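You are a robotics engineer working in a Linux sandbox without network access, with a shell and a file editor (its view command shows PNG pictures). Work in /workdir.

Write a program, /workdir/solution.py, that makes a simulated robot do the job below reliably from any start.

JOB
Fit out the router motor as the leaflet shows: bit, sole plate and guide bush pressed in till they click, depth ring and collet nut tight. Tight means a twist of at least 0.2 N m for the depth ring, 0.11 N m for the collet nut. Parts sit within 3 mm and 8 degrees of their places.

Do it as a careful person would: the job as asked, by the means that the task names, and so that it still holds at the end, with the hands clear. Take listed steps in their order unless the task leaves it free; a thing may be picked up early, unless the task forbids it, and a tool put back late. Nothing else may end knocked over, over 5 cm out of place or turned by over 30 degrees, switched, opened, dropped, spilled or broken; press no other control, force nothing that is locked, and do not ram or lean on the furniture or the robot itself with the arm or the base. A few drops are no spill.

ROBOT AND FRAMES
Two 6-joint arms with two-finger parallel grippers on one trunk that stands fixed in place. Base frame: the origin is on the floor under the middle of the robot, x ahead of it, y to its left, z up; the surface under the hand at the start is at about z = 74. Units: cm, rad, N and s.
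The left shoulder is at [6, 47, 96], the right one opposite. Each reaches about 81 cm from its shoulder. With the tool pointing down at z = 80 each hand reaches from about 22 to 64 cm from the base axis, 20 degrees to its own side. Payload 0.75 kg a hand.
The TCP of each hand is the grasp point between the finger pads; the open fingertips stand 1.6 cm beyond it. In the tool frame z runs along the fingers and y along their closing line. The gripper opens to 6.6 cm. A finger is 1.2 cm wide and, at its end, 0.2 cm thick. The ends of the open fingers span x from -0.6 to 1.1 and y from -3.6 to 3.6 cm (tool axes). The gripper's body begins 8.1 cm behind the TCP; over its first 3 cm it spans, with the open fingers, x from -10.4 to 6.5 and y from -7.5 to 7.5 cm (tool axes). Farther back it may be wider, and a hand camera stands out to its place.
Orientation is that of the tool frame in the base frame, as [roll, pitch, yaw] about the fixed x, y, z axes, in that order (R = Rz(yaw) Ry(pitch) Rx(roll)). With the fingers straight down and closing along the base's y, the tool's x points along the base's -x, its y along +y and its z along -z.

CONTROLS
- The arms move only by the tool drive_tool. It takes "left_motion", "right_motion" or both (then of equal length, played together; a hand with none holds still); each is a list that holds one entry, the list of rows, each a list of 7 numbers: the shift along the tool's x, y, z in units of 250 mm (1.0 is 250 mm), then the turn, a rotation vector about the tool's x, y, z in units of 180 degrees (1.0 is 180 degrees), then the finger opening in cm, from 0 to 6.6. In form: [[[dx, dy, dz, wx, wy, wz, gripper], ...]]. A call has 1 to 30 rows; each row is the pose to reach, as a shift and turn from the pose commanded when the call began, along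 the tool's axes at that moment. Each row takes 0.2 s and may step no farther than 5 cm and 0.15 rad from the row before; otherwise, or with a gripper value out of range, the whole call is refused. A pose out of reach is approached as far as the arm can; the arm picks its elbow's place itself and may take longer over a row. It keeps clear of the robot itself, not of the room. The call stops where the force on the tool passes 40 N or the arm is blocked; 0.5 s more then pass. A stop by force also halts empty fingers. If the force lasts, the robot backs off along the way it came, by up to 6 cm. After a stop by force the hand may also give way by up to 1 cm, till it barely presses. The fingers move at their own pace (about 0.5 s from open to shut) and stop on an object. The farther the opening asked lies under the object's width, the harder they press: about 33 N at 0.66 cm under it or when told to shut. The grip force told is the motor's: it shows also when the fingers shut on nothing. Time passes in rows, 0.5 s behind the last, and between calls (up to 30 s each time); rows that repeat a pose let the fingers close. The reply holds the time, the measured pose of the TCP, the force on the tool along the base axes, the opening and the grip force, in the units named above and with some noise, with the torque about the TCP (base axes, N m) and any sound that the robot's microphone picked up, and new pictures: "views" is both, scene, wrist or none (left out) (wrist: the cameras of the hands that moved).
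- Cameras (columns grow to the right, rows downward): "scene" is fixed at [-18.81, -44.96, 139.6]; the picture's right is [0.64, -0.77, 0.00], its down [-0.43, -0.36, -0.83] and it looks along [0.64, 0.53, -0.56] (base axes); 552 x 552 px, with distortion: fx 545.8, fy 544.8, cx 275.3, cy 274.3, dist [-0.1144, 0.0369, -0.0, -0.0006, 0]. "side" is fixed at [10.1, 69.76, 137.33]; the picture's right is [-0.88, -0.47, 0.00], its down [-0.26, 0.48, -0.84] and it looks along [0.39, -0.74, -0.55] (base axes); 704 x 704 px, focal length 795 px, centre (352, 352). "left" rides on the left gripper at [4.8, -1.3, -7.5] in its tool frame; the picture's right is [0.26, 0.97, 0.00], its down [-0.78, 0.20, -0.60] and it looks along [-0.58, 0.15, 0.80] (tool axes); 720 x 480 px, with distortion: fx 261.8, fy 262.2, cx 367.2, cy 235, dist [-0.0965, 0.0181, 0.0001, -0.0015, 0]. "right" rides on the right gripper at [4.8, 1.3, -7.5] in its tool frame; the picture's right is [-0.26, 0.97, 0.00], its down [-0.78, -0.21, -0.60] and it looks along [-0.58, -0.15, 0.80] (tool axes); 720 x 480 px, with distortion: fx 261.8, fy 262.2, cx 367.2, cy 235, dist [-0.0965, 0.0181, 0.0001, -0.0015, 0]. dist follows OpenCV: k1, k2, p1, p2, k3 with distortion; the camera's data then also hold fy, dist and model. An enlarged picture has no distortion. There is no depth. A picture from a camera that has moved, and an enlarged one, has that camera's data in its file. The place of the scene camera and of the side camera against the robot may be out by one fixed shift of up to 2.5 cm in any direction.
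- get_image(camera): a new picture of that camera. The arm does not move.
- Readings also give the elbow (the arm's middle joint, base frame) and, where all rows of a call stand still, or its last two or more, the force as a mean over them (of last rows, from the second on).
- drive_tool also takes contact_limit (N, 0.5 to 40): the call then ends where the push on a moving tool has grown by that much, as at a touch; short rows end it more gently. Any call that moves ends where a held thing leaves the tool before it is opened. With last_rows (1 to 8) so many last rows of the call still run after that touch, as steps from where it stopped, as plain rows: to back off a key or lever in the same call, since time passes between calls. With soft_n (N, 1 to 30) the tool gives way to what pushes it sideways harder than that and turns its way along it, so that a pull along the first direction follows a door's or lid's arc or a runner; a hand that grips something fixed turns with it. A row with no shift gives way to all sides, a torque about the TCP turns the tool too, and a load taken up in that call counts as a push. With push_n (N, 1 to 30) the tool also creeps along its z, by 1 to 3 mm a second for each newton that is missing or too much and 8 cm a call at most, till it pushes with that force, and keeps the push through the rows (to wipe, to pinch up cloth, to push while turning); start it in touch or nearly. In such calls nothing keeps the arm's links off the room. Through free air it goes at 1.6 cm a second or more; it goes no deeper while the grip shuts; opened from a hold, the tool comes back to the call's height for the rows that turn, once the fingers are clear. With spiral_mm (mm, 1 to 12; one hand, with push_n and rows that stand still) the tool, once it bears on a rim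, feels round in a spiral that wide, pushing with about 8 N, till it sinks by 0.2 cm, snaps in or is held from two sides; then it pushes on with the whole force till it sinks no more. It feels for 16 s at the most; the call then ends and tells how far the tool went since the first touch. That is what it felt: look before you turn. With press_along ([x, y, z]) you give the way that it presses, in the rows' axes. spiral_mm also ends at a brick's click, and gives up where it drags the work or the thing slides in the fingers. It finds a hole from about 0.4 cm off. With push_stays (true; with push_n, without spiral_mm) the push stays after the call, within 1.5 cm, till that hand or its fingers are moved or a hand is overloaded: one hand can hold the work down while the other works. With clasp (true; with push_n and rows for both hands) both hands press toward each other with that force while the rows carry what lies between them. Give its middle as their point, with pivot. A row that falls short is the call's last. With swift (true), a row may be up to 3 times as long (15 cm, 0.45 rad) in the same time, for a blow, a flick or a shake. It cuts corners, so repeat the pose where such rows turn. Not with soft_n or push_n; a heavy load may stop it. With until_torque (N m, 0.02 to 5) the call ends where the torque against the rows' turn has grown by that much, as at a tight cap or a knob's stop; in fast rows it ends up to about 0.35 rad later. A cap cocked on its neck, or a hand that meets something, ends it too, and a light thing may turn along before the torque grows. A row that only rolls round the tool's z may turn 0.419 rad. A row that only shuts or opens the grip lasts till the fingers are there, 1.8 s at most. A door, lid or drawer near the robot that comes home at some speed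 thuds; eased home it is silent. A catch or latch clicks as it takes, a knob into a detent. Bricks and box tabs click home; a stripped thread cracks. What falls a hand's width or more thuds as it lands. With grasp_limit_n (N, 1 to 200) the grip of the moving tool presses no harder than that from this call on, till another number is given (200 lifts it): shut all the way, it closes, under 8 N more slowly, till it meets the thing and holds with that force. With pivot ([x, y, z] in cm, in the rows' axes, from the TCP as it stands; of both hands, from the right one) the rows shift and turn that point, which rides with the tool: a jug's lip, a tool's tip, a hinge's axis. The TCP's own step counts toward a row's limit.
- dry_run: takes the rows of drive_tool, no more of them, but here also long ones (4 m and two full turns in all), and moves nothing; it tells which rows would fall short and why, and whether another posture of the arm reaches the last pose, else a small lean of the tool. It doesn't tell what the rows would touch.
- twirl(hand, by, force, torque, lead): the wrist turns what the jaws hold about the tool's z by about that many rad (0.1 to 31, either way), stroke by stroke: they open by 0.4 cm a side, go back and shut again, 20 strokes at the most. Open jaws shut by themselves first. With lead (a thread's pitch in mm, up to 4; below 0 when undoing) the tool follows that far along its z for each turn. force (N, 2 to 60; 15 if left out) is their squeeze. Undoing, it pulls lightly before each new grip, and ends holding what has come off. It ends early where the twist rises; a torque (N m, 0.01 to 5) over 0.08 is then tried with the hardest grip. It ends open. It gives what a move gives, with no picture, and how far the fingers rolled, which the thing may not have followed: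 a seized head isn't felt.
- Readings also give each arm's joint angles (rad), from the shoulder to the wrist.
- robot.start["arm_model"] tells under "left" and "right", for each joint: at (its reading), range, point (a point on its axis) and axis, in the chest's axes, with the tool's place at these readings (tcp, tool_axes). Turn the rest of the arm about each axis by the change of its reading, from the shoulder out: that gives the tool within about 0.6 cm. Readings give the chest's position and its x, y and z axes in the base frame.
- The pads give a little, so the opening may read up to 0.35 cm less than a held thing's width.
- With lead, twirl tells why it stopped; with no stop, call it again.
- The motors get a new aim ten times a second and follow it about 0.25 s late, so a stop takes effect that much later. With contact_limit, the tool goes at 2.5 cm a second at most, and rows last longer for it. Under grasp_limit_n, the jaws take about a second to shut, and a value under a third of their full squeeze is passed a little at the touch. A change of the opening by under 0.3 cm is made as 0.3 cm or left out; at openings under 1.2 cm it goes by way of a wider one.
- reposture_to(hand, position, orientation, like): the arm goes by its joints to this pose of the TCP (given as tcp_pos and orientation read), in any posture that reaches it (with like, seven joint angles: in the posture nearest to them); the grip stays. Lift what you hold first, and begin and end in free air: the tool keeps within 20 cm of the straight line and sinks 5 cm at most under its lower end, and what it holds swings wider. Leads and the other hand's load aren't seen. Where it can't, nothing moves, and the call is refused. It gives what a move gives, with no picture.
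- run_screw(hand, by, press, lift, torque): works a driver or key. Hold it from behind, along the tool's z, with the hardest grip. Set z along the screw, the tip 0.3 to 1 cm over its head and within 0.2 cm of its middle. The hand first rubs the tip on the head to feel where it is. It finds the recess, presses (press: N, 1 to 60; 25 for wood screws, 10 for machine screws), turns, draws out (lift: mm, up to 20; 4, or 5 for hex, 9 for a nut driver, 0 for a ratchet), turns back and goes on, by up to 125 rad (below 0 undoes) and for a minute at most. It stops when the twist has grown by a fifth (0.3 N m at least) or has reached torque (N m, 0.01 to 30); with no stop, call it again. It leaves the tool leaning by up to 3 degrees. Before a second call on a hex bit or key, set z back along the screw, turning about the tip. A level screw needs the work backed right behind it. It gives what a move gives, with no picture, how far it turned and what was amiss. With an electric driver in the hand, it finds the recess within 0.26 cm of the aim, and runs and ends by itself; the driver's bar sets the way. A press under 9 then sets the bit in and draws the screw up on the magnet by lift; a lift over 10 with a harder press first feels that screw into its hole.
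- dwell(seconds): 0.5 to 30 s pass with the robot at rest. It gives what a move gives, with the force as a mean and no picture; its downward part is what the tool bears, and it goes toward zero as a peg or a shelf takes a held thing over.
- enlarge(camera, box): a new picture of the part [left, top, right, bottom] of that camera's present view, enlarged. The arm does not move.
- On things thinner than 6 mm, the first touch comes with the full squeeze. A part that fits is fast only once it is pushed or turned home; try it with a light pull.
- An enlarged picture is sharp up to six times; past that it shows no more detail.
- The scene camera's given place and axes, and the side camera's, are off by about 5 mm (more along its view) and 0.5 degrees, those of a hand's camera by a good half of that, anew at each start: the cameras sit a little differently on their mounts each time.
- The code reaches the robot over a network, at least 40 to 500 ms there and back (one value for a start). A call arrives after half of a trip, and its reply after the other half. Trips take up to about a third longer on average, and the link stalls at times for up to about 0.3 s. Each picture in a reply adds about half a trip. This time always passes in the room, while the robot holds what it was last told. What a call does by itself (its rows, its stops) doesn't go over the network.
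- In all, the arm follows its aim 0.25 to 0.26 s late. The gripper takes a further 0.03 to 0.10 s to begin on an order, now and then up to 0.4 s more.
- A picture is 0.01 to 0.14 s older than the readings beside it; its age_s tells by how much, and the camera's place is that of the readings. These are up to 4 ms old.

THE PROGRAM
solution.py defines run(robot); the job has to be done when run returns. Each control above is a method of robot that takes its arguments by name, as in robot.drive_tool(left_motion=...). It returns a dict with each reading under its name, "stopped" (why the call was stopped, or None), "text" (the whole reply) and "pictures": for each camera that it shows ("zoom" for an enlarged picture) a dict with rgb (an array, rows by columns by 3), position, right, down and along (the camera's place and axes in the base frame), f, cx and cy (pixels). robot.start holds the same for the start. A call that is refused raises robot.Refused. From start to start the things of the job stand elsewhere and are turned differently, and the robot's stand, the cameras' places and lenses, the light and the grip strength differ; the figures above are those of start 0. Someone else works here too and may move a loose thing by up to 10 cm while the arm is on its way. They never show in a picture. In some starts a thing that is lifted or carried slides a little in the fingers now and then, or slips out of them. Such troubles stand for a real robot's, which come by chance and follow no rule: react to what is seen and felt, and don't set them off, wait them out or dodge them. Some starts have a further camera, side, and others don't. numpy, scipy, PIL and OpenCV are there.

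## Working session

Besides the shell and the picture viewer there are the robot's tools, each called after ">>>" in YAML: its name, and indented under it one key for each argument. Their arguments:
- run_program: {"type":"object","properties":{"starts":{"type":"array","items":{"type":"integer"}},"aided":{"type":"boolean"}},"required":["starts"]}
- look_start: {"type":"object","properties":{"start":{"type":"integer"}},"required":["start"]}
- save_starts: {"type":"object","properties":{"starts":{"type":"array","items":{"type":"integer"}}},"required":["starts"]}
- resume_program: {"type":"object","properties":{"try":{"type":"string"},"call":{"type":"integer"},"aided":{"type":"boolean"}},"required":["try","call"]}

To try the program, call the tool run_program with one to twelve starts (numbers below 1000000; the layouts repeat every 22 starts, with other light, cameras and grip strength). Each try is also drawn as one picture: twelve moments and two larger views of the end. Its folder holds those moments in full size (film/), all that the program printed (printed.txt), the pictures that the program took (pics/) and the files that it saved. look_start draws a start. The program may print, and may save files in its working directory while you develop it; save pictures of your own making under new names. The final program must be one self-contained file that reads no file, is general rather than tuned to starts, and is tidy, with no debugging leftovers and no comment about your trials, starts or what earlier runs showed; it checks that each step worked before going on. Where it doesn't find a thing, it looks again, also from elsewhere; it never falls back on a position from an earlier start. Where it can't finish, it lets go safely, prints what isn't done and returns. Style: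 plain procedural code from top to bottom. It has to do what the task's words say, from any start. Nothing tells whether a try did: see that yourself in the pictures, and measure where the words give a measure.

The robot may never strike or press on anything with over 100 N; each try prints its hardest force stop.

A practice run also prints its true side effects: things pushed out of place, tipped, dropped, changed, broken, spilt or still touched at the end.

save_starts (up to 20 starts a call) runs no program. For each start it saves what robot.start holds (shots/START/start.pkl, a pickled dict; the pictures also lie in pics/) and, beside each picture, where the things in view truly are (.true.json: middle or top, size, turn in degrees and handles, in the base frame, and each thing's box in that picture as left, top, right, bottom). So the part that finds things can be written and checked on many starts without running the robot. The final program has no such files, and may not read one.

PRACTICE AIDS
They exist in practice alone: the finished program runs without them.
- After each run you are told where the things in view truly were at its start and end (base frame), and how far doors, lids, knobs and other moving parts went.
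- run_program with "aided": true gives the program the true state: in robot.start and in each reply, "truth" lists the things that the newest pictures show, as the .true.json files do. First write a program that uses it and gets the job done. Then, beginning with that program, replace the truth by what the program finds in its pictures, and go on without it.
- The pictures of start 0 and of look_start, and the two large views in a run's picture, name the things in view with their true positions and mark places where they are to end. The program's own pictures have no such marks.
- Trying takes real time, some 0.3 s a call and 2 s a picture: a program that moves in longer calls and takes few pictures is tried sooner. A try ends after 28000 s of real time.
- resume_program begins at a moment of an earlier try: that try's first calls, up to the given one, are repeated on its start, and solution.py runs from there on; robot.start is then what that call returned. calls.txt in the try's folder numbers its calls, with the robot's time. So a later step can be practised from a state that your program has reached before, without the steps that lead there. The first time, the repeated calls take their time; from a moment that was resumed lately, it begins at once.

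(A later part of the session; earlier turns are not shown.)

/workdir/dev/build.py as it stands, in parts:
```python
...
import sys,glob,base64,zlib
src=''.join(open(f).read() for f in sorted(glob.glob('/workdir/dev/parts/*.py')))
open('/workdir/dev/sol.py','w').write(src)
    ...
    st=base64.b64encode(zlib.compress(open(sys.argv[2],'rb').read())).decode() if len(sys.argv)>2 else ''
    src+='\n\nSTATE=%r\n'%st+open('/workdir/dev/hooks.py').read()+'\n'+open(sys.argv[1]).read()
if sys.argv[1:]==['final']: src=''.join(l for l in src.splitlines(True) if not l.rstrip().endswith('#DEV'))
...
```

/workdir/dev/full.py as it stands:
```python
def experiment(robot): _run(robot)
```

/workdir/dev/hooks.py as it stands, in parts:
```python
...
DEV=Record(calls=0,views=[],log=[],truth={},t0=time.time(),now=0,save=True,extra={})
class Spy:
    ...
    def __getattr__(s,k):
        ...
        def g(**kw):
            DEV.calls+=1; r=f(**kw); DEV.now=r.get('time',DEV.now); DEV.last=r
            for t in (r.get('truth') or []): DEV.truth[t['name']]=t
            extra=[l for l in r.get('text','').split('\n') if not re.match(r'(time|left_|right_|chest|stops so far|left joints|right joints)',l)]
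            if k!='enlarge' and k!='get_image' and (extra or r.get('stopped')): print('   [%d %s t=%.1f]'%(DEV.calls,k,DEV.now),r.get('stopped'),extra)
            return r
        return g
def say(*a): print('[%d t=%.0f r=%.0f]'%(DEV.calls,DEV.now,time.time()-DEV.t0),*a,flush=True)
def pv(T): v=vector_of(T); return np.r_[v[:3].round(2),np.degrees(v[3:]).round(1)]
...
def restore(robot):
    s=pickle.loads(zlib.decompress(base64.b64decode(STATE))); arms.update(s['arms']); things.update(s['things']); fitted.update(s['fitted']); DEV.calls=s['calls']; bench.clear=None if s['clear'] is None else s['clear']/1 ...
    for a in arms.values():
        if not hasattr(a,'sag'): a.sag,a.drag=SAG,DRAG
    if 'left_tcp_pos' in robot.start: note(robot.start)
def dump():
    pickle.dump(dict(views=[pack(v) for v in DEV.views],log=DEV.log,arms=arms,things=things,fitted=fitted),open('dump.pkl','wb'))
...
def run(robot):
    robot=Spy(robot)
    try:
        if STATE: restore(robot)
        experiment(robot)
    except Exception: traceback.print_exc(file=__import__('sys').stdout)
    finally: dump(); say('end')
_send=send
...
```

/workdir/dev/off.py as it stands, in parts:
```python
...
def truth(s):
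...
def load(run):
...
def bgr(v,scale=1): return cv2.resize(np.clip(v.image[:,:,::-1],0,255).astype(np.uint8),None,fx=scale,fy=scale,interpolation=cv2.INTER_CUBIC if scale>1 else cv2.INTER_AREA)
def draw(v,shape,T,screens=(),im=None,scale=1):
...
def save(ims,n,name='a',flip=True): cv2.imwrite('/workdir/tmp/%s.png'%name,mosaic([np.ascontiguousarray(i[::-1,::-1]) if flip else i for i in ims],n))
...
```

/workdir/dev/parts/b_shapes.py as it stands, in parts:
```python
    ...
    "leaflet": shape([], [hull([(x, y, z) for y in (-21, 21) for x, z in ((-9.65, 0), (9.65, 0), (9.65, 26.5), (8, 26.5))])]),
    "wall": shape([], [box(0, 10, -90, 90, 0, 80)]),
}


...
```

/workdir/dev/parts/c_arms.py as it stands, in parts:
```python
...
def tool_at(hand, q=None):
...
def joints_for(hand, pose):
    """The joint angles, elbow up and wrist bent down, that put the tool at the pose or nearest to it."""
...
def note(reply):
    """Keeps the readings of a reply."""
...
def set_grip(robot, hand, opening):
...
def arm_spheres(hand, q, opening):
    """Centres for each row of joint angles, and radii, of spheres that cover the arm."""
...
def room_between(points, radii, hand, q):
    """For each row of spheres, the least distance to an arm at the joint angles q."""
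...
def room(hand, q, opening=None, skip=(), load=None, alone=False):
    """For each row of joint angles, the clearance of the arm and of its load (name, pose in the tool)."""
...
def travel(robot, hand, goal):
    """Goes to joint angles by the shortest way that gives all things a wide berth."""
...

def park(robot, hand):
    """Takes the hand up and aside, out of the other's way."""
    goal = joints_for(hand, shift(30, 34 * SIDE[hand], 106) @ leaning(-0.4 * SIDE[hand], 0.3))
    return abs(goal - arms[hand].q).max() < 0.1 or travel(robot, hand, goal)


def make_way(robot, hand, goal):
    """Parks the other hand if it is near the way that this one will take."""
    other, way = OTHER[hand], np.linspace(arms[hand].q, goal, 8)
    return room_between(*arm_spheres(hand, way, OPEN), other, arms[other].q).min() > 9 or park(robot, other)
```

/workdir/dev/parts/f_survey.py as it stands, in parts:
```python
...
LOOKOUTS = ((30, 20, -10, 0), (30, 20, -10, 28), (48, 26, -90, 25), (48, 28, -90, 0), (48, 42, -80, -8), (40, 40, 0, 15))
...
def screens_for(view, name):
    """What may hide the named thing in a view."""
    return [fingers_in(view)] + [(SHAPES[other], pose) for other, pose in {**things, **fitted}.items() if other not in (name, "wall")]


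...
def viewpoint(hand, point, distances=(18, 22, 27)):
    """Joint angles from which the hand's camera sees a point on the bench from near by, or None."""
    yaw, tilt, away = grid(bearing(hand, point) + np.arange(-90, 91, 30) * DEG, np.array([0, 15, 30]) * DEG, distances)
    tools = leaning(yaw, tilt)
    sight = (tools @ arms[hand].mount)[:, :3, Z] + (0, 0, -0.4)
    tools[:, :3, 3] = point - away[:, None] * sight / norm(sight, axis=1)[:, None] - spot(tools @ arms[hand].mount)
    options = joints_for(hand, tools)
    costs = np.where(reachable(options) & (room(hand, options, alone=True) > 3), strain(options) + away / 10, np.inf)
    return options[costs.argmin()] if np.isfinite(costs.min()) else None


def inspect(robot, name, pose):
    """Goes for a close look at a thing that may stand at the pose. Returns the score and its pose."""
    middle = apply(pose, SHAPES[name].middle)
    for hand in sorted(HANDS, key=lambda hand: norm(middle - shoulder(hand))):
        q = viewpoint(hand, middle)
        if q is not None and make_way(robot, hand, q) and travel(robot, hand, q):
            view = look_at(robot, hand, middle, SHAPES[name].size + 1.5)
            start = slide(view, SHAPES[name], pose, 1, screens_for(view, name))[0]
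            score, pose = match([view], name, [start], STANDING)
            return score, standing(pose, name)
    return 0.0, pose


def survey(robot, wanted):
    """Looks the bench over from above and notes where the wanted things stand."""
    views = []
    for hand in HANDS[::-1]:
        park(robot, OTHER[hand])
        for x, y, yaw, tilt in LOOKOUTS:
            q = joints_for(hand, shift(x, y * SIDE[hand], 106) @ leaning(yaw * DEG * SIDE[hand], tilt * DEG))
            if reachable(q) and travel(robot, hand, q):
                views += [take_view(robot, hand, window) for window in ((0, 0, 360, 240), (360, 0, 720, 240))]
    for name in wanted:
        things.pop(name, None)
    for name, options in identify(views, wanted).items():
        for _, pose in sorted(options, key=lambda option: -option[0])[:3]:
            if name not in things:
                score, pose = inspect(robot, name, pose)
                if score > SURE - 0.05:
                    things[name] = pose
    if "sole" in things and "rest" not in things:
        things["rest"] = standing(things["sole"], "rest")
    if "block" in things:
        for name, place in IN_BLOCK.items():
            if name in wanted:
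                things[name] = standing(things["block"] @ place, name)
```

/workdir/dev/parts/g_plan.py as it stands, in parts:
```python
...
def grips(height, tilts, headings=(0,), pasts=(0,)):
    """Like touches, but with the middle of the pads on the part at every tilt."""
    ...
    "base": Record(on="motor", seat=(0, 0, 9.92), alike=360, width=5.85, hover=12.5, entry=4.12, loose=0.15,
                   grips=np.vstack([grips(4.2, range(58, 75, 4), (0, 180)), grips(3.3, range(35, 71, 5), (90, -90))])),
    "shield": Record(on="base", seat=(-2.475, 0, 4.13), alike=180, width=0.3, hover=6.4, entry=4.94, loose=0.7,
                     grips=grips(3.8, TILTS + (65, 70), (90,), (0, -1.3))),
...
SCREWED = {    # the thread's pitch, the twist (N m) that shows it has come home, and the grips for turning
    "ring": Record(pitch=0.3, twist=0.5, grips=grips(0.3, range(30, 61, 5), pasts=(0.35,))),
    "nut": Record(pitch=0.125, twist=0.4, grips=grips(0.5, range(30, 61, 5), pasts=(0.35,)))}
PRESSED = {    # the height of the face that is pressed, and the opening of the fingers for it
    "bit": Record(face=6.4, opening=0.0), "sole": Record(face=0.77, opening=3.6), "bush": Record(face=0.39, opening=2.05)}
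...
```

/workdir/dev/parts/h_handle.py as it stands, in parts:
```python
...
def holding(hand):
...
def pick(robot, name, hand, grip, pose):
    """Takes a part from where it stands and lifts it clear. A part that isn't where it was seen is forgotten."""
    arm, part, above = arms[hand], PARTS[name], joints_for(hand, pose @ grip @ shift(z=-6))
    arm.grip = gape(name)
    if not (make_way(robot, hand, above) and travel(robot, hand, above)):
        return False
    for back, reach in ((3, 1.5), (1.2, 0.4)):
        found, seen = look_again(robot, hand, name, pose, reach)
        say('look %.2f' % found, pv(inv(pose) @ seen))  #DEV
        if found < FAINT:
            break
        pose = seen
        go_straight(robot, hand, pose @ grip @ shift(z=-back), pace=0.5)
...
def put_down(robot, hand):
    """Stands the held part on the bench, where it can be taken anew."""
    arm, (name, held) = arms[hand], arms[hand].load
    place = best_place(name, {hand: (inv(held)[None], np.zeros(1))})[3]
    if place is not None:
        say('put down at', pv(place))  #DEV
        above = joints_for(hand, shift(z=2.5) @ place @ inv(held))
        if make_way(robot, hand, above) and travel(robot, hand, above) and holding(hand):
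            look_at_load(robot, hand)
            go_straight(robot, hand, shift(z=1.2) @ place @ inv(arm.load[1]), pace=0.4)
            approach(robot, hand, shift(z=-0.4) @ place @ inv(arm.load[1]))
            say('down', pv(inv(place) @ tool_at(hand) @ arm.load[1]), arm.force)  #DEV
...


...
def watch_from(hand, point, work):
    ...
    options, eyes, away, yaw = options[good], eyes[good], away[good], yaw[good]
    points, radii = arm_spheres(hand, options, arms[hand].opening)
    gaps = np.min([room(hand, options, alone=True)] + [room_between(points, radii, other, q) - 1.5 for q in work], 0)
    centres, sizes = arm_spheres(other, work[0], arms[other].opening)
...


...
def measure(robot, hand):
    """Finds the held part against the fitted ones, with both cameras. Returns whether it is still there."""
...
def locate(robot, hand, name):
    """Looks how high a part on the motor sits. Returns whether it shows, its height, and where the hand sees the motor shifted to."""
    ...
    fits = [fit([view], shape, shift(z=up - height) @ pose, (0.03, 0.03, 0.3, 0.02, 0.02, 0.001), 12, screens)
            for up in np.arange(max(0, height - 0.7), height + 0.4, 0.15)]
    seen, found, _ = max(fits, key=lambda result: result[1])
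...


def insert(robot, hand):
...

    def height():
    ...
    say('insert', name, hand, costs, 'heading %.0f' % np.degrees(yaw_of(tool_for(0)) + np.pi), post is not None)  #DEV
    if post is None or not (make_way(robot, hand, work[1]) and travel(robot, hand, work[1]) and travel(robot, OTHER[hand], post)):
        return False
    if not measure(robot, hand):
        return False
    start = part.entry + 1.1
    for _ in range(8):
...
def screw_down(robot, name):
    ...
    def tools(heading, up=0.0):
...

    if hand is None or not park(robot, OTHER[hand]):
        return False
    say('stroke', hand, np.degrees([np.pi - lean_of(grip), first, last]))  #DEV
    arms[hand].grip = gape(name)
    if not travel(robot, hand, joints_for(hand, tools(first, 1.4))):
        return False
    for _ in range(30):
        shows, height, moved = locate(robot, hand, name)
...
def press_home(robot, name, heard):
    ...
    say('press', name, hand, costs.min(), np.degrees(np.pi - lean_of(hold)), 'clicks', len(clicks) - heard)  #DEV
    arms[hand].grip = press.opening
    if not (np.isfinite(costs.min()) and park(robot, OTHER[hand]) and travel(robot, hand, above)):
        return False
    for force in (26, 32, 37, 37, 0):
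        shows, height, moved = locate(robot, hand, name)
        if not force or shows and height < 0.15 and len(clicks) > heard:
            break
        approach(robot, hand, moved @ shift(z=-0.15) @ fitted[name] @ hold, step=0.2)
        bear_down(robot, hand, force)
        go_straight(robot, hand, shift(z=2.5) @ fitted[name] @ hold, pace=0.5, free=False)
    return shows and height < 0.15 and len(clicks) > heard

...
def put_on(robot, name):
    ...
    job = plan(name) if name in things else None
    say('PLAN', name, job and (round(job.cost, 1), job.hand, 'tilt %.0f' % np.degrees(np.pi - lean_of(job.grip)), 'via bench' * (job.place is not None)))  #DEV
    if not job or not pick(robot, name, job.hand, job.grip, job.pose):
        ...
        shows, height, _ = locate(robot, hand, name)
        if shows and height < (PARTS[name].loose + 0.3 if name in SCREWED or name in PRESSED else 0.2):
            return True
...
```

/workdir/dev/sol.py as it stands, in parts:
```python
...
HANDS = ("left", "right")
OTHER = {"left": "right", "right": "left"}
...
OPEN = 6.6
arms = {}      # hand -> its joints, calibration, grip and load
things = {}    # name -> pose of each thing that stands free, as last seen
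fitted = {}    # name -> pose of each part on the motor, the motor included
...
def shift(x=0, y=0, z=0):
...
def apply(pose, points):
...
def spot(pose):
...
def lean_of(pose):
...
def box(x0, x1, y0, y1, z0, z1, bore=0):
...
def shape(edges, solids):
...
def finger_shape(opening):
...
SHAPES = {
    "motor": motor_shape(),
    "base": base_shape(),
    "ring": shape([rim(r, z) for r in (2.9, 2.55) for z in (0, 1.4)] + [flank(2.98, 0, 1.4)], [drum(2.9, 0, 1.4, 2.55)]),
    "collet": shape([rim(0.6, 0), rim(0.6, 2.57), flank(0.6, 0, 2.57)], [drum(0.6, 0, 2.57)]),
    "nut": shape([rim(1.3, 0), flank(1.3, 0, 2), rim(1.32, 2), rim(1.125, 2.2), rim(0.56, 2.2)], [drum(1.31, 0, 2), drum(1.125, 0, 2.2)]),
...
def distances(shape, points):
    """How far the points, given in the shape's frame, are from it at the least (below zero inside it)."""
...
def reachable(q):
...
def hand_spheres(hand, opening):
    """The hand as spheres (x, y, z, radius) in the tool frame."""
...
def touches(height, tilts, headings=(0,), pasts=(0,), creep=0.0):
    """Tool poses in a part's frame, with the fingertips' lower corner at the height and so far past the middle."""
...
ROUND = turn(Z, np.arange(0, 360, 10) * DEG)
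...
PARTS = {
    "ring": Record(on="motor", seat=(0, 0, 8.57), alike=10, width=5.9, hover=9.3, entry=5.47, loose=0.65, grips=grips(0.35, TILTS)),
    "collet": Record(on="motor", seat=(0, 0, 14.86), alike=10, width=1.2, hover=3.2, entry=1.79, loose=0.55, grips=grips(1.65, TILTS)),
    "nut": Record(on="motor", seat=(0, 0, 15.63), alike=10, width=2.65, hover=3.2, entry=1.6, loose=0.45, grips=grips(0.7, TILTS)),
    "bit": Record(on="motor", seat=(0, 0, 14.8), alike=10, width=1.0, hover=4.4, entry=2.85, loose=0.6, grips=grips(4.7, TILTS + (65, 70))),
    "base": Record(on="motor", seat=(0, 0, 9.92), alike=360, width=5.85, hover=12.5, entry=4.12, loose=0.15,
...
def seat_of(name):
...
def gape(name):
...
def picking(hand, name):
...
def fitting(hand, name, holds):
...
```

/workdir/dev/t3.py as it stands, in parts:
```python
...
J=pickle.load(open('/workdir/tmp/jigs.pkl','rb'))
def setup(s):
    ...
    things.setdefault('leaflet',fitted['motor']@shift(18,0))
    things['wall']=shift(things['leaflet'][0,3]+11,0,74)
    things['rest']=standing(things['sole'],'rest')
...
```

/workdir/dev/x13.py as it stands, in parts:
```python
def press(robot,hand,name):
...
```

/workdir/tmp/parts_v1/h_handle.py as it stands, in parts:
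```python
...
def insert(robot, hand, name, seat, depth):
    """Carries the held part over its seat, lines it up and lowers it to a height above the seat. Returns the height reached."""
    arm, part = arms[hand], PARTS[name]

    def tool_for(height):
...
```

```bash
cd /workdir/dev && python - <<'E'
from off import *
V,log=load('033_start3')
M=[l for l in log if l['kind']=='measure']
ks=[k for k,l in enumerate(M) if l['name']=='base']; print(ks,[M[k]['views'] for k in ks])
i=M[ks[0]]['views'][0]
ims=[bgr(V[i-1])]
for k in ks[:2]:
    l=M[k]; F=[(finger_shape(o),T) for o,T in l['fingers']]
    for j,P in zip(l['views'],l['poses']):
        V[j].pose=P; ims.append(draw(V[j],SHAPES['base'],l['pose'],F))
save(ims,2)
E
```

```text
[41, 42, 43, 44, 45] [[129], [130, 131], [132, 133], [134, 135], [136]]
```

View /workdir/tmp/a.png

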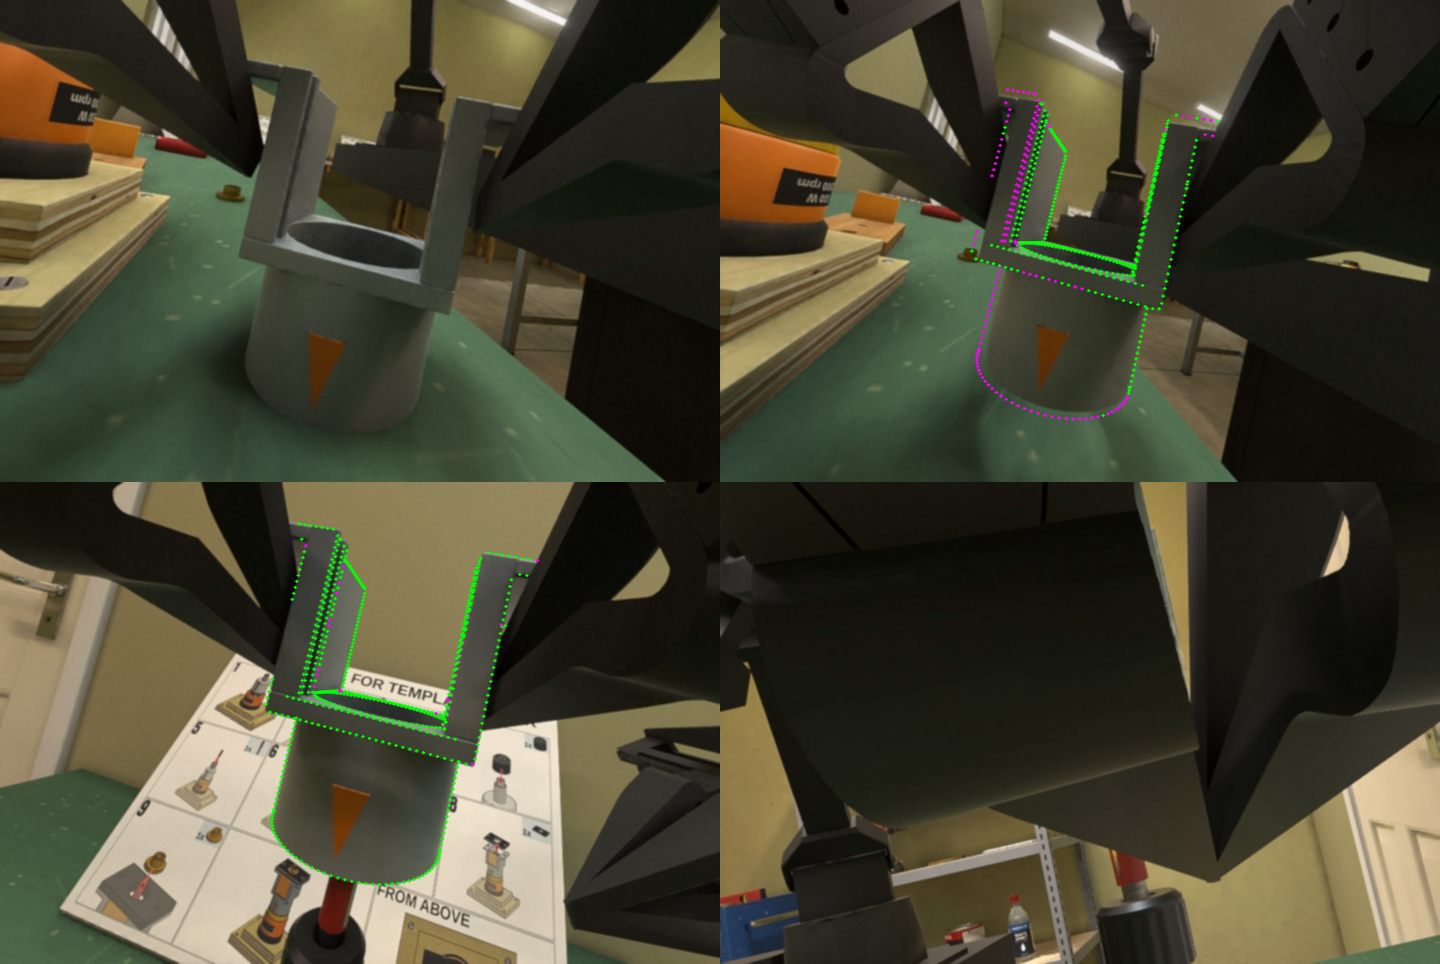

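```bash
cd /workdir/dev && python - <<'E'
from off import *
def gap(name,G,opening):
    S=hand_spheres('left',opening)
    # denser finger sampling
    extra=[(x,s*(opening/2+y),1.6-b,0) for b in np.arange(0,8,.25) for s in (1,-1) for x in (-0.5-0.3*min(b,6.7),0.7+0.33*b*(b<7)) for y in (0.086*b,min(.2+.36*b,2.7),.1+.22*b)]
    S=np.vstack([S,extra])
    return min((distances(SHAPES[name],apply(G@shift(z=-b),S[:,:3]))-S[:,3]).min() for b in (0,1,2,3,5))
for name,p in PARTS.items():
    print(name,[round(gap(name,G,gape(name)),2) for G in p.grips])
wing=shape([],[box(-2.895,2.895,2.5,4.49,8.63,9.07),box(-2.895,2.895,-4.49,-2.5,8.63,9.07)]); SHAPES['wing']=wing
for h in (4.2,3.6):
  for t in range(40,76,5):
    ok=[p for p in np.arange(-3,1.5,.1) if min(gap('wing',touches(h,[t],(0,),(p,))[0],o) for o in (5.8,6.6))>.25]
    print(h,t,round(max(ok),1) if ok else None)
E
```

```text
ring [np.float64(0.4), np.float64(0.4), np.float64(0.4), np.float64(0.4), np.float64(0.4), np.float64(0.4), np.float64(0.4), np.float64(0.4), np.float64(0.4)]
collet [np.float64(0.8), np.float64(0.8), np.float64(0.8), np.float64(0.8), np.float64(0.8), np.float64(0.8), np.float64(0.8), np.float64(0.8), np.float64(0.8)]
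nut [np.float64(0.82), np.float64(0.82), np.float64(0.82), np.float64(0.82), np.float64(0.82), np.float64(0.82), np.float64(0.82), np.float64(0.82), np.float64(0.82)]
bit [np.float64(0.8), np.float64(0.8), np.float64(0.8), np.float64(0.8), np.float64(0.8), np.float64(0.8), np.float64(0.8), np.float64(0.8), np.float64(0.8), np.float64(0.8), np.float64(0.8)]
base [np.float64(-0.16), np.float64(-0.16), np.float64(-0.09), np.float64(0.14), np.float64(0.4), np.float64(-0.16), np.float64(-0.16), np.float64(-0.09), np.float64(0.14), np.float64(0.4), np.float64(0.4), np.float64(0.4), np.float64(0.4), np.float64(0.4), np.float64(0.4), np.float64(0.4), np.float64(0.4), np.float64(0.4), np.float64(0.4), np.float64(0.4), np.float64(0.4), np.float64(0.4), np.float64(0.4), np.float64(0.4), np.float64(0.4), np.float64(0.4)]
shield [np.float64(0.8), np.float64(0.8), np.float64(0.8), np.float64(0.8), np.float64(0.8), np.float64(0.8), np.float64(0.8), np.float64(0.8), np.float64(0.8), np.float64(0.8), np.float64(0.8), np.float64(0.8), np.float64(0.8), np.float64(0.8), np.float64(0.8), np.float64(0.8), np.float64(0.8), np.float64(0.8), np.float64(0.8), np.float64(0.8), np.float64(0.8), np.float64(0.8)]
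sole [np.float64(0.41), np.float64(0.41), np.float64(0.41), np.float64(0.41), np.float64(0.41), np.float64(0.41), np.float64(0.41), np.float64(0.41), np.float64(0.41), np.float64(0.41), np.float64(0.41), np.float64(0.41), np.float64(0.41), np.float64(0.41), np.float64(0.41), np.float64(0.41), np.float64(0.41), np.float64(0.41)]
bush [np.float64(0.37), np.float64(0.38), np.float64(0.38), np.float64(0.39), np.float64(0.39), np.float64(0.4), np.float64(0.4), np.float64(0.4), np.float64(0.4)]
4.2 40 -2.6
4.2 45 -2.2
4.2 50 -1.9
4.2 55 -1.3
4.2 60 -0.8
4.2 65 -0.2
4.2 70 0.6
4.2 75 1.4
3.6 40 -2.4
3.6 45 -2.0
3.6 50 -1.4
3.6 55 -0.9
3.6 60 -0.2
3.6 65 0.6
3.6 70 1.4
3.6 75 1.4
```

```bash
cd /workdir/dev && python - <<'E'
def sub(f,a,b,n=1):
    p='/workdir/dev/parts/'+f; s=open(p).read(); assert s.count(a)>=1,(f,a); open(p,'w').write(s.replace(a,b))
sub('b_shapes.py','''    "wall": shape([], [box(0, 10, -90, 90, 0, 80)]),
''','''    "wall": shape([], [box(0, 10, -90, 90, 0, 80)]),
    "trunk": shape([], [box(-30, 19, -70, 70, 0, 84.7)]),
''')
sub('e_calibrate.py','''    note(robot.start)
''','''    things["trunk"] = np.eye(4)
    note(robot.start)
''')
sub('f_survey.py','if other not in (name, "wall")]','if other not in (name, "wall", "trunk")]')
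sub('g_plan.py','grips(4.2, range(58, 75, 4), (0, 180))','touches(3.7, range(45, 71, 5), (0, 180), (-4.1,), 0.125)')
sub('c_arms.py','''def park(robot, hand):''','''def open_to(robot, hand, opening):
    """Sets the empty fingers, after drawing them back to where they have room for it."""
    if arms[hand].grip != opening:
        q = joints_for(hand, tool_at(hand) @ shift(z=-np.arange(0, 13, 1.5)))
        gaps = np.min([room(hand, q, width) for width in np.linspace(arms[hand].opening, opening, 6)], 0)
        nearest = np.argmax(np.minimum(gaps, 0.8))
        if nearest == 0 or travel(robot, hand, q[nearest]):
            set_grip(robot, hand, opening)
    return arms[hand].grip == opening


def park(robot, hand):''')
sub('c_arms.py','''def make_way(robot, hand, goal):
    """Parks the other hand if it is near the way that this one will take."""
    other, way = OTHER[hand], np.linspace(arms[hand].q, goal, 8)
    return room_between(*arm_spheres(hand, way, OPEN), other, arms[other].q).min() > 9 or park(robot, other)
''','''def reach_for(robot, hand, goal, opening=None):
    """Travels to joint angles with the fingers at an opening. The other hand is parked first if it is near the way."""
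    other, way = OTHER[hand], np.linspace(arms[hand].q, goal, 8)
    if room_between(*arm_spheres(hand, way, OPEN), other, arms[other].q).min() < 9:
        park(robot, other)
    return (opening is None or open_to(robot, hand, opening)) and travel(robot, hand, goal)
''')
sub('f_survey.py','if q is not None and make_way(robot, hand, q) and travel(robot, hand, q):','if q is not None and reach_for(robot, hand, q, OPEN):')
sub('f_survey.py','''        park(robot, OTHER[hand])
        for x, y, yaw, tilt in LOOKOUTS:''','''        park(robot, OTHER[hand])
        open_to(robot, hand, OPEN)
        for x, y, yaw, tilt in LOOKOUTS:''')
sub('h_handle.py','''    arm, part, above = arms[hand], PARTS[name], joints_for(hand, pose @ grip @ shift(z=-6))
    arm.grip = gape(name)
    if not (make_way(robot, hand, above) and travel(robot, hand, above)):''','''    arm, part = arms[hand], PARTS[name]
    if not reach_for(robot, hand, joints_for(hand, pose @ grip @ shift(z=-6)), gape(name)):''')
sub('h_handle.py','''        above = joints_for(hand, shift(z=2.5) @ place @ inv(held))
        if make_way(robot, hand, above) and travel(robot, hand, above) and holding(hand):''','''        if reach_for(robot, hand, joints_for(hand, shift(z=2.5) @ place @ inv(held))) and holding(hand):''')
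sub('h_handle.py','''    if post is None or not (make_way(robot, hand, work[1]) and travel(robot, hand, work[1]) and travel(robot, OTHER[hand], post)):
        return False
    if not measure(robot, hand):
        return False
''','''    if post is None or not (reach_for(robot, hand, work[1]) and open_to(robot, OTHER[hand], OPEN)
                            and travel(robot, OTHER[hand], post) and measure(robot, hand)):
        return False
''')
sub('h_handle.py','points, radii = arm_spheres(hand, options, arms[hand].opening)\n    gaps = np.min([room(hand, options, alone=True)]','points, radii = arm_spheres(hand, options, OPEN)\n    gaps = np.min([room(hand, options, OPEN, alone=True)]')
sub('f_survey.py','room(hand, options, alone=True) > 3','room(hand, options, OPEN, alone=True) > 3')
sub('h_handle.py','''    if hand is None or not park(robot, OTHER[hand]):
        return False
    say('stroke', hand, np.degrees([np.pi - lean_of(grip), first, last]))  #DEV
    arms[hand].grip = gape(name)
    if not travel(robot, hand, joints_for(hand, tools(first, 1.4))):
        return False
''','''    say('stroke', hand, np.degrees([np.pi - lean_of(grip), first, last]))  #DEV
    if hand is None or not (park(robot, OTHER[hand]) and reach_for(robot, hand, joints_for(hand, tools(first, 1.4)), gape(name))):
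        return False
''')
sub('h_handle.py','''    arms[hand].grip = press.opening
    if not (np.isfinite(costs.min()) and park(robot, OTHER[hand]) and travel(robot, hand, above)):
        return False
    for force in (26, 32, 37, 37, 0):
        shows, height, moved = locate(robot, hand, name)
        if not force or shows and height < 0.15 and len(clicks) > heard:
            break
''','''    if not (np.isfinite(costs.min()) and reach_for(robot, hand, above, press.opening)):
        return False
    for force in (30, 34, 37, 37, None):
        shows, height, moved = locate(robot, hand, name)
        if force is None or height < 0.28 and len(clicks) > heard:
            break
''')
sub('h_handle.py','return shows and height < 0.15 and len(clicks) > heard','return shows and height < (0.28 if len(clicks) > heard else 0.08)')
sub('h_handle.py','if shows and height < (PARTS[name].loose + 0.3 if name in SCREWED or name in PRESSED else 0.2):','if shows and height < (PARTS[name].loose + 0.3 if name in SCREWED or name in PRESSED else 0.28):')
s=open('t3.py').read().replace("    things['wall']=","    things['trunk']=np.eye(4); things['wall']="); open('t3.py','w').write(s)
s=open('hooks.py').read().replace("    if 'left_tcp_pos' in robot.start","    things['trunk']=np.eye(4)\n    if 'left_tcp_pos' in robot.start").replace("r.get('stopped'),extra)","extra)"); open('hooks.py','w').write(s)
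E
python build.py && python t3.py
```

```text
 0  ring:l50/0.6 collet:r35/1.2 nut:l50/0.7 bit:r35/0.0 base:l45/1.3 shield:r35/0.3 sole:l40/2.3 bush:r35/1.2 1s
 1  ring:r45/0.6 collet:l45/1.1 nut:r50/0.7 bit:r50/0.0 base:l35/0.8 shield:r45/1.0 sole:l45/2.2 bush:r50/0.9 1s
 2  ring:l45/0.6 collet:l50/1.1 nut:r45/0.6 bit:r35/0.0 base:l50/1.6 shield:r35/0.3 sole:l40/2.2 bush:l50/0.9 1s
 3  ring:l45/0.6 collet:r35/1.3 nut:r50/0.6 bit:r35/0.0 base:l60/0.9 shield:r30/0.7 sole:l45/2.3 bush:r35/1.0 1s
 4  ring:r45/0.6 collet:r40/1.1 nut:l50/0.7 bit:r35/0.0 base:l35/1.1 shield:r35/0.3 sole:l35/2.2 bush:r35/1.1 1s
 5  ring:l35/0.7 collet:l20/1.9 nut:r45/0.7 bit:r50/0.0 base:l50/0.8 shield:r45/1.3 sole:l40/2.2 bush:l35/1.0 1s
 6  ring:l35/0.7 collet:r40/1.2 nut:r35/0.9 bit:r35/0.0 base:r50/3.2>(38,18,140)>l50/0.8 shield:r35/0.3 sole:l45/2.3 bush:r35/1.2 2s
 7  ring:l40/0.6 collet:r55/1.3 nut:l55/0.7 bit:r65/0.1 base:l35/2.8>(42,20,-40)>l50/0.8 shield:r60/3.1 sole:l45/2.2 bush:l45/0.9 2s
 8  ring:l35/0.7 collet:l40/1.1 nut:r45/0.7 bit:r50/0.0 base:l35/0.7 shield:r40/0.8 sole:l35/2.3 bush:l45/0.9 1s
 9  ring:l35/0.6 collet:r35/1.4 nut:l40/0.7 bit:r35/0.0 base:l45/0.6 shield:r35/1.1 sole:l30/4.0 bush:r35/1.0 1s
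10  ring:l35/0.6 collet:l40/1.1 nut:l45/0.6 bit:r50/0.0 base:r65/0.8 shield:r55/1.4 sole:l55/2.4 bush:r45/1.0 1s
11  ring:l40/0.6 collet:r35/1.3 nut:l50/0.6 bit:r35/0.0 base:l50/0.7 shield:r35/0.3 sole:l45/2.2 bush:r35/1.0 1s
12  ring:l50/0.6 collet:r55/1.3 nut:l50/0.6 bit:r60/0.1 base:l35/3.0>(46,18,20)>l60/1.0 shield:------ sole:l10/6.6>(54,18,-70)>l55/2.7 bush:r55/1.1 4s
13  ring:l40/0.6 collet:------ nut:r50/0.6 bit:r50/0.0 base:l50/1.0 shield:r50/2.0 sole:l45/2.8 bush:r50/1.3 4s
14  ring:l30/1.0 collet:l45/1.1 nut:r45/0.6 bit:r40/0.0 base:l35/0.6 shield:r30/1.6 sole:l35/2.3 bush:r35/1.0 1s
15  ring:l35/0.7 collet:l40/1.2 nut:l40/0.7 bit:r45/0.0 base:l35/1.7 shield:r40/0.9 sole:l35/2.2 bush:l35/1.0 1s
16  ring:l35/0.6 collet:r35/1.2 nut:r35/0.7 bit:r35/0.0 base:r50/0.8 shield:r35/0.3 sole:l45/2.2 bush:r35/1.0 1s
17  ring:l35/0.6 collet:l45/1.1 nut:r35/0.8 bit:r35/0.0 base:l35/2.7>(42,18,-40)>l50/0.7 shield:r30/1.1 sole:l50/2.2 bush:r35/1.2 1s
18  ring:l35/0.6 collet:l50/1.1 nut:l45/0.6 bit:r50/0.0 base:l45/2.7>(42,20,90)>l40/0.6 shield:r40/1.0 sole:l35/2.4 bush:r50/0.9 2s
19  ring:l50/0.6 collet:r35/1.3 nut:l40/0.7 bit:r35/0.0 base:l50/0.9 shield:r30/1.0 sole:l50/2.2 bush:l45/0.9 1s
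20  ring:r45/0.6 collet:r55/1.3 nut:l50/0.6 bit:r45/0.0 base:l65/0.8 shield:r45/1.1 sole:l55/2.6 bush:r40/1.0 1s
21  ring:r50/0.5 collet:r35/1.4 nut:r35/0.8 bit:r35/0.0 base:l40/3.1>(42,18,140)>l65/1.0 shield:r30/0.8 sole:l60/2.4 bush:r45/0.9 1s
```

```bash
cd /workdir/dev && cat > t8.py <<'E'
from t3 import *
def upto(s,name):
    setup(s)
    for n in PARTS:
        if n==name: break
        fitted[n]=seat_of(n); del things[n]
for s,name in ((12,'shield'),(7,'shield'),(13,'collet'),(12,'sole'),(9,'sole')):
    upto(s,name); print(s,name,'motor',spot(fitted['motor']),pv(things[name]))
    print('  tilts',np.array([np.degrees(np.pi-lean_of(g)) for g in PARTS[name].grips]).round())
    for h in HANDS:
        print('  ',h,'pick',picking(h,name)[0].round(1)); print('  ',h,'fit ',fitting(h,name,PARTS[name].grips)[0].round(1))
upto(12,'shield'); part=PARTS['shield']
for h in HANDS:
  for g in part.grips[[5,7,8,9,10,19,20,21]]:
    for k in (0,18):
        T=seat_of('shield')@ROUND[k]@g
        q=joints_for(h,np.array([shift(z=u)@T@shift(z=-b) for u,b in ((.7,0),(6.4,0),(.7,3))]))
        if q[0,2]>.2 and abs(q[0,3])<2.9: print(h,round(np.degrees(np.pi-lean_of(g))),k,reachable(q),room(h,q,.6,('shield',),alone=True).round(2),q[1].round(2))
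print({k:pv(v)[[0,1,5]] for k,v in truth(13).items()}, J[13])
E
python t8.py
```

```text
12 shield motor [58.125  3.062 74.   ] [ 55.8 -22.2  74.5   0.    0.   95. ]
  tilts [10. 20. 30. 35. 40. 45. 50. 55. 60. 65. 70. 10. 20. 30. 35. 40. 45. 50. 55. 60. 65. 70.]
   left pick [inf inf inf inf inf inf inf inf inf inf inf inf inf inf inf inf inf inf inf inf inf inf]
   left fit  [inf inf inf inf inf inf 1.9 1.5 2.1 inf inf inf inf inf inf inf 3.2 3.  inf inf inf inf]
   right pick [0.  0.  0.  0.  0.1 0.1 0.1 0.5 1.  1.4 inf 0.  0.  0.  0.  0.1 0.1 0.1 0.5 1.  1.5 inf]
   right fit  [inf inf inf inf inf inf inf inf inf inf inf inf inf inf inf inf inf inf inf inf inf inf]
7 shield motor [53.125  7.941 74.   ] [ 55.2 -16.7  74.5   0.    0.   83. ]
  tilts [10. 20. 30. 35. 40. 45. 50. 55. 60. 65. 70. 10. 20. 30. 35. 40. 45. 50. 55. 60. 65. 70.]
   left pick [inf inf inf inf inf inf inf inf inf inf inf inf inf inf inf inf inf inf inf inf inf inf]
   left fit  [inf 2.  0.6 0.3 0.5 0.9 1.1 1.1 2.  inf inf inf 3.2 2.8 2.4 2.2 2.2 2.6 inf inf inf inf]
   right pick [0.  0.  0.  0.  0.  0.  0.  0.  0.1 0.3 0.4 0.  0.  0.  0.  0.  0.  0.  0.  0.1 0.3 0.5]
   right fit  [inf inf inf inf inf inf inf inf  3. inf inf inf inf inf inf inf inf inf inf inf inf inf]
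13 collet motor [52.062  5.041 74.   ] [52.3 12.9 74.   0.   0.  35. ]
  tilts [10. 20. 30. 35. 40. 45. 50. 55. 60.]
   left pick [inf inf inf inf inf inf inf inf inf]
   left fit  [inf 2.1 1.4 1.2 1.1 1.1 1.1 1.1 1.1]
   right pick [inf inf inf inf inf inf inf inf inf]
   right fit  [inf inf inf 2.6 1.5 1.2 1.1 1.1 1.1]
12 sole motor [58.125  3.062 74.   ] [ 59.6  27.2  75.4   0.    0.  -19. ]
  tilts [10. 20. 30. 35. 40. 45. 50. 55. 60. 10. 20. 30. 35. 40. 45. 50. 55. 60.]
   left pick [1.9 2.  2.2 2.5 inf inf inf inf inf 1.9 2.  2.4 2.7 inf inf inf inf inf]
   left fit  [inf inf inf inf inf inf inf 2.4 1.6 inf inf inf inf inf inf inf 2.3 1.8]
   right pick [inf inf inf inf inf inf inf inf inf inf inf inf inf inf inf inf inf inf]
   right fit  [inf inf inf inf inf inf inf inf inf inf inf inf inf inf inf inf inf inf]
9 sole motor [42.448 -1.846 74.   ] [31.  26.8 75.4  0.   0.  37. ]
  tilts [10. 20. 30. 35. 40. 45. 50. 55. 60. 10. 20. 30. 35. 40. 45. 50. 55. 60.]
   left pick [1.6 inf 3.  inf inf inf inf inf inf 1.6 inf 3.2 inf inf inf inf inf inf]
   left fit  [inf 2.3 0.9 0.7 0.7 0.7 0.7 0.7 0.7 inf 2.2 1.4 1.3 1.3 1.3 1.3 1.3 1.3]
   right pick [inf inf inf inf inf inf inf inf inf inf inf inf inf inf inf inf inf inf]
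   right fit  [2.9 1.3 0.9 0.7 0.7 0.7 0.7 0.7 0.7 2.5 1.7 1.4 1.3 1.3 1.3 1.3 1.3 1.3]
left 45 18 [ True False  True] [0.54 3.09 1.67] [-0.54  1.02  0.31 -0.67  1.39  1.01]
left 55 18 [ True  True  True] [0.45 3.09 1.29] [-0.5   0.86  0.71 -0.9   1.17  1.26]
left 60 18 [ True  True  True] [0.2  3.09 1.1 ] [-0.48  0.83  0.81 -1.02  1.12  1.38]
left 65 18 [ True  True  True] [-0.01  3.1   0.87] [-0.47  0.82  0.89 -1.15  1.09  1.49]
left 70 18 [ True  True  True] [-0.2   3.1   0.63] [-0.46  0.82  0.95 -1.28  1.07  1.61]
left 60 18 [ True  True  True] [-0.06  3.09  1.1 ] [-0.46  0.8   0.87 -1.04  1.12  1.42]
left 65 18 [ True  True  True] [-0.15  3.1   0.87] [-0.45  0.79  0.94 -1.16  1.1   1.53]
left 70 18 [ True  True  True] [-0.16  3.1   0.63] [-0.44  0.79  0.99 -1.29  1.09  1.64]
right 55 0 [False False  True] [0.45 2.82 1.29] [ 0.59  1.13  0.2   0.79  1.27 -1.  ]
right 60 0 [ True False  True] [0.2  3.05 1.1 ] [ 0.58  1.15  0.2   0.89  1.22 -1.06]
right 65 0 [ True  True  True] [-0.01  3.1   0.87] [ 0.56  1.03  0.48  1.04  1.09 -1.25]
right 70 0 [ True  True  True] [-0.2   3.1   0.63] [ 0.55  1.    0.61  1.18  1.04 -1.4 ]
right 60 0 [ True  True  True] [-0.06  3.09  1.1 ] [ 0.56  1.02  0.45  0.93  1.15 -1.18]
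right 65 0 [ True  True  True] [-0.15  3.1   0.87] [ 0.55  0.97  0.6   1.07  1.08 -1.32]
right 70 0 [ True  True  True] [-0.16  3.1   0.63] [ 0.54  0.95  0.7   1.21  1.04 -1.45]
{'collet': array([52.3, 12.9, 35. ]), 'base': array([43.4, 20.1, 69. ]), 'shield': array([ 52.7, -24.6,  94. ]), 'ring': array([ 55.2,  36.1, 101. ]), 'nut': array([  36.8,    5. , -114. ]), 'bit': array([ 52.3, -19.6,   4. ]), 'sole': array([58.8, 22.4, 30. ]), 'bush': array([ 37.9, -21. ,  87. ]), 'block': array([ 52.3, -19.6,   4. ])} [52.362  5.041 -0.209]
```

>>> look_start:
  start: 13

```text
time: 0.0
left_tcp_pos: [35.79, 21.71, 104.4]
left_orientation: [3.136, -0.003, 3.142]
left_force: [0.3, -0.8, -0.1]
left_torque: [-0.03, 0.0, 0.0]
left_opening: 6.6
left_grasp_force: 0.1
left_joint angles: [0.705, 0.11, 0.0, 1.487, -0.002, 1.552, 0.703]
left_elbow: [12.99, 41.0, 125.2]
right_tcp_pos: [27.67, -8.67, 110.52]
right_orientation: [-3.131, -0.006, -3.142]
right_force: [-0.1, -0.1, 0.2]
right_torque: [0.01, 0.01, 0.0]
right_opening: 6.6
right_grasp_force: 0.2
right_joint angles: [1.056, 0.332, 0.0, 0.967, 0.0, 1.855, 1.054]
right_elbow: [13.62, -33.59, 122.39]
chest position: [0.01, -0.0, 96.01]
chest axes: [[1.0, 0.0, 0.0], [0.0, 1.0, 0.0], [0.0, 0.0, 1.0]]
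pictures: runs/035_start13/pics/000_scene.png, runs/035_start13/pics/000_right.png, runs/035_start13/pics/000_left.png, runs/035_start13/pics/000_side.png
```

View /workdir/runs/035_start13/pics/000_side.png

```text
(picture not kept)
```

```bash
cd /workdir/dev && python - <<'E'
import pickle
J=pickle.load(open('/workdir/tmp/jigs.pkl','rb'))
for s in range(22): print(s,J[s])
E
```

```text
0 [47.68590335  0.58714872 -0.16143228]
1 [45.50220048  8.50389737  0.32738619]
2 [ 4.81076649e+01  5.33569047e-01 -1.92552361e-02]
3 [47.69919354 -2.47489903  0.23748367]
4 [43.93975375 -0.81750651  0.30093843]
5 [50.46476779  4.74467781 -0.13900099]
6 [48.18649231 -0.98787598  0.44260175]
7 [53.42495012  7.94087145  0.0553877 ]
8 [43.02904606  9.62503579  0.22370568]
9 [42.74757727 -1.84579967  0.28953801]
10 [53.21294908  2.49136869 -0.07690587]
11 [47.76022607 -1.82339374 -0.0915203 ]
12 [58.42492671  3.06213997 -0.28313612]
13 [52.36204973  5.04135556 -0.20902262]
14 [46.06368792  3.38870795  0.12086111]
15 [40.53753314 10.26010151 -0.47237446]
16 [47.38394533  0.51490223  0.28648   ]
17 [48.23355859 -1.46012336  0.39885812]
18 [ 4.90331131e+01  4.72789321e+00 -2.03079011e-02]
19 [47.49693561 -3.84851181 -0.24028126]
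20 [53.86280821 -0.17914603  0.20352187]
21 [51.46462672 -4.70569548  0.05454785]
```

```bash
cd /workdir/dev && python - <<'E'
def sub(f,a,b,n=1):
    p='/workdir/dev/'+f; s=open(p).read(); assert s.count(a)>=1,(f,a); open(p,'w').write(s.replace(a,b))
sub('parts/g_plan.py','hover=6.4, entry=4.94, loose=0.7','hover=6.4, entry=4.94, loose=1.5')
sub('hooks.py',"print('   [%d %s t=%.1f]'%(DEV.calls,k,DEV.now),extra)","say('!!',k,extra)")
sub('hooks.py',"def say(*a): print('[%d t=%.0f r=%.0f]'%(DEV.calls,DEV.now,time.time()-DEV.t0),*a,flush=True)","LOG=open('log.txt','w')\ndef say(*a): print('[%d t=%.0f]'%(DEV.calls,DEV.now),*a,file=LOG,flush=True)")
sub('hooks.py',"say('end')","say('end, real %.0f s'%(time.time()-DEV.t0))")
sub('parts/h_handle.py',"for up in np.arange(max(0, height - 0.7), height + 0.4, 0.15)]","for up in np.arange(0, max(height, 0) + 0.4, 0.15)]")
E
sed -i 's/(round(job.cost, 1), job.hand/("%.1f" % job.cost, job.hand/' parts/h_handle.py
cat > brief.py <<'E'
#!/usr/bin/env python
# brief.py RUN [starts]: the notable lines of each try's log
import sys,glob,re
for d in sorted(glob.glob('/workdir/runs/%s_start*'%sys.argv[1]),key=lambda d:int(d.split('start')[-1])):
    s=d.split('start')[-1]
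    if sys.argv[2:] and s not in sys.argv[2:]: continue
    L=open(d+'/log.txt').read().splitlines(); print('==',s,int(s)%22,open(d+'/printed.txt').read().strip()[-300:],L[-1])
    out=[]; surveys=0
    for l in L:
        n=l.split(' ')[0][1:]; b=l.split('] ',1)[-1]
        if b.startswith('PLAN'): m=re.sub(r"[(),']|tilt ",'',b[5:]); out.append('\n  @%s %s'%(n,m.strip()))
        elif b.startswith('survey'):
            surveys+=1; miss=[k for k in ('block','sole','ring','base','nut','bush','collet') if "'%s'"%k not in b]
            out.append('\n  @%s SURVEY%s'%(n,' missing %s'%miss if surveys==1 and miss else ''))
        elif b.startswith('!!') and 'snap' not in b: out.append('{@%s %s}'%(n,b[3:130]))
        elif b.startswith(('LOST','NO WAY','put down')): out.append('{@%s %s}'%(n,b[:70]))
        elif b.startswith('look') and float(b.split()[1])<.6: out.append('{@%s %s}'%(n,b[:9]))
        elif b.startswith('short') and float(b.split()[1])>.2: out.append('{@%s %s}'%(n,b[:10]))
        elif b.startswith('load'):
            v=[float(x) for x in re.search(r'slip \[(.*?)\]',b).group(1).split()]
            if float(b.split()[1])<.56 or max(map(abs,v[:3]))>.33 or max(map(abs,v[3:]))>2.5: out.append('{@%s load %s slip %s}'%(n,b.split()[1],v))
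        elif b.startswith('locate') and float(b.split()[3])<.54: out.append('{@%s %s}'%(n,' '.join(b.split()[:4])))
        elif b.startswith('pressed'): out.append('p%.0f'%float(re.search(r'\[(.*?)\]',b).group(1).split()[2]))
        elif b.startswith('open '): out.append('%.1f'%max([float(x) for x in b.split(':')[1].split('open')[0].split()] or [-1]))
    txt=' '.join(out)
    print(re.sub(r'\n  @\d+ (\w+) [\d.]+ (\w)\w+ (\d+) (?=\n|$|p\d\d (?:\n|$))',r' \1:\2\3 ',txt))
E
python build.py full.py
```

```text
(no output)
```

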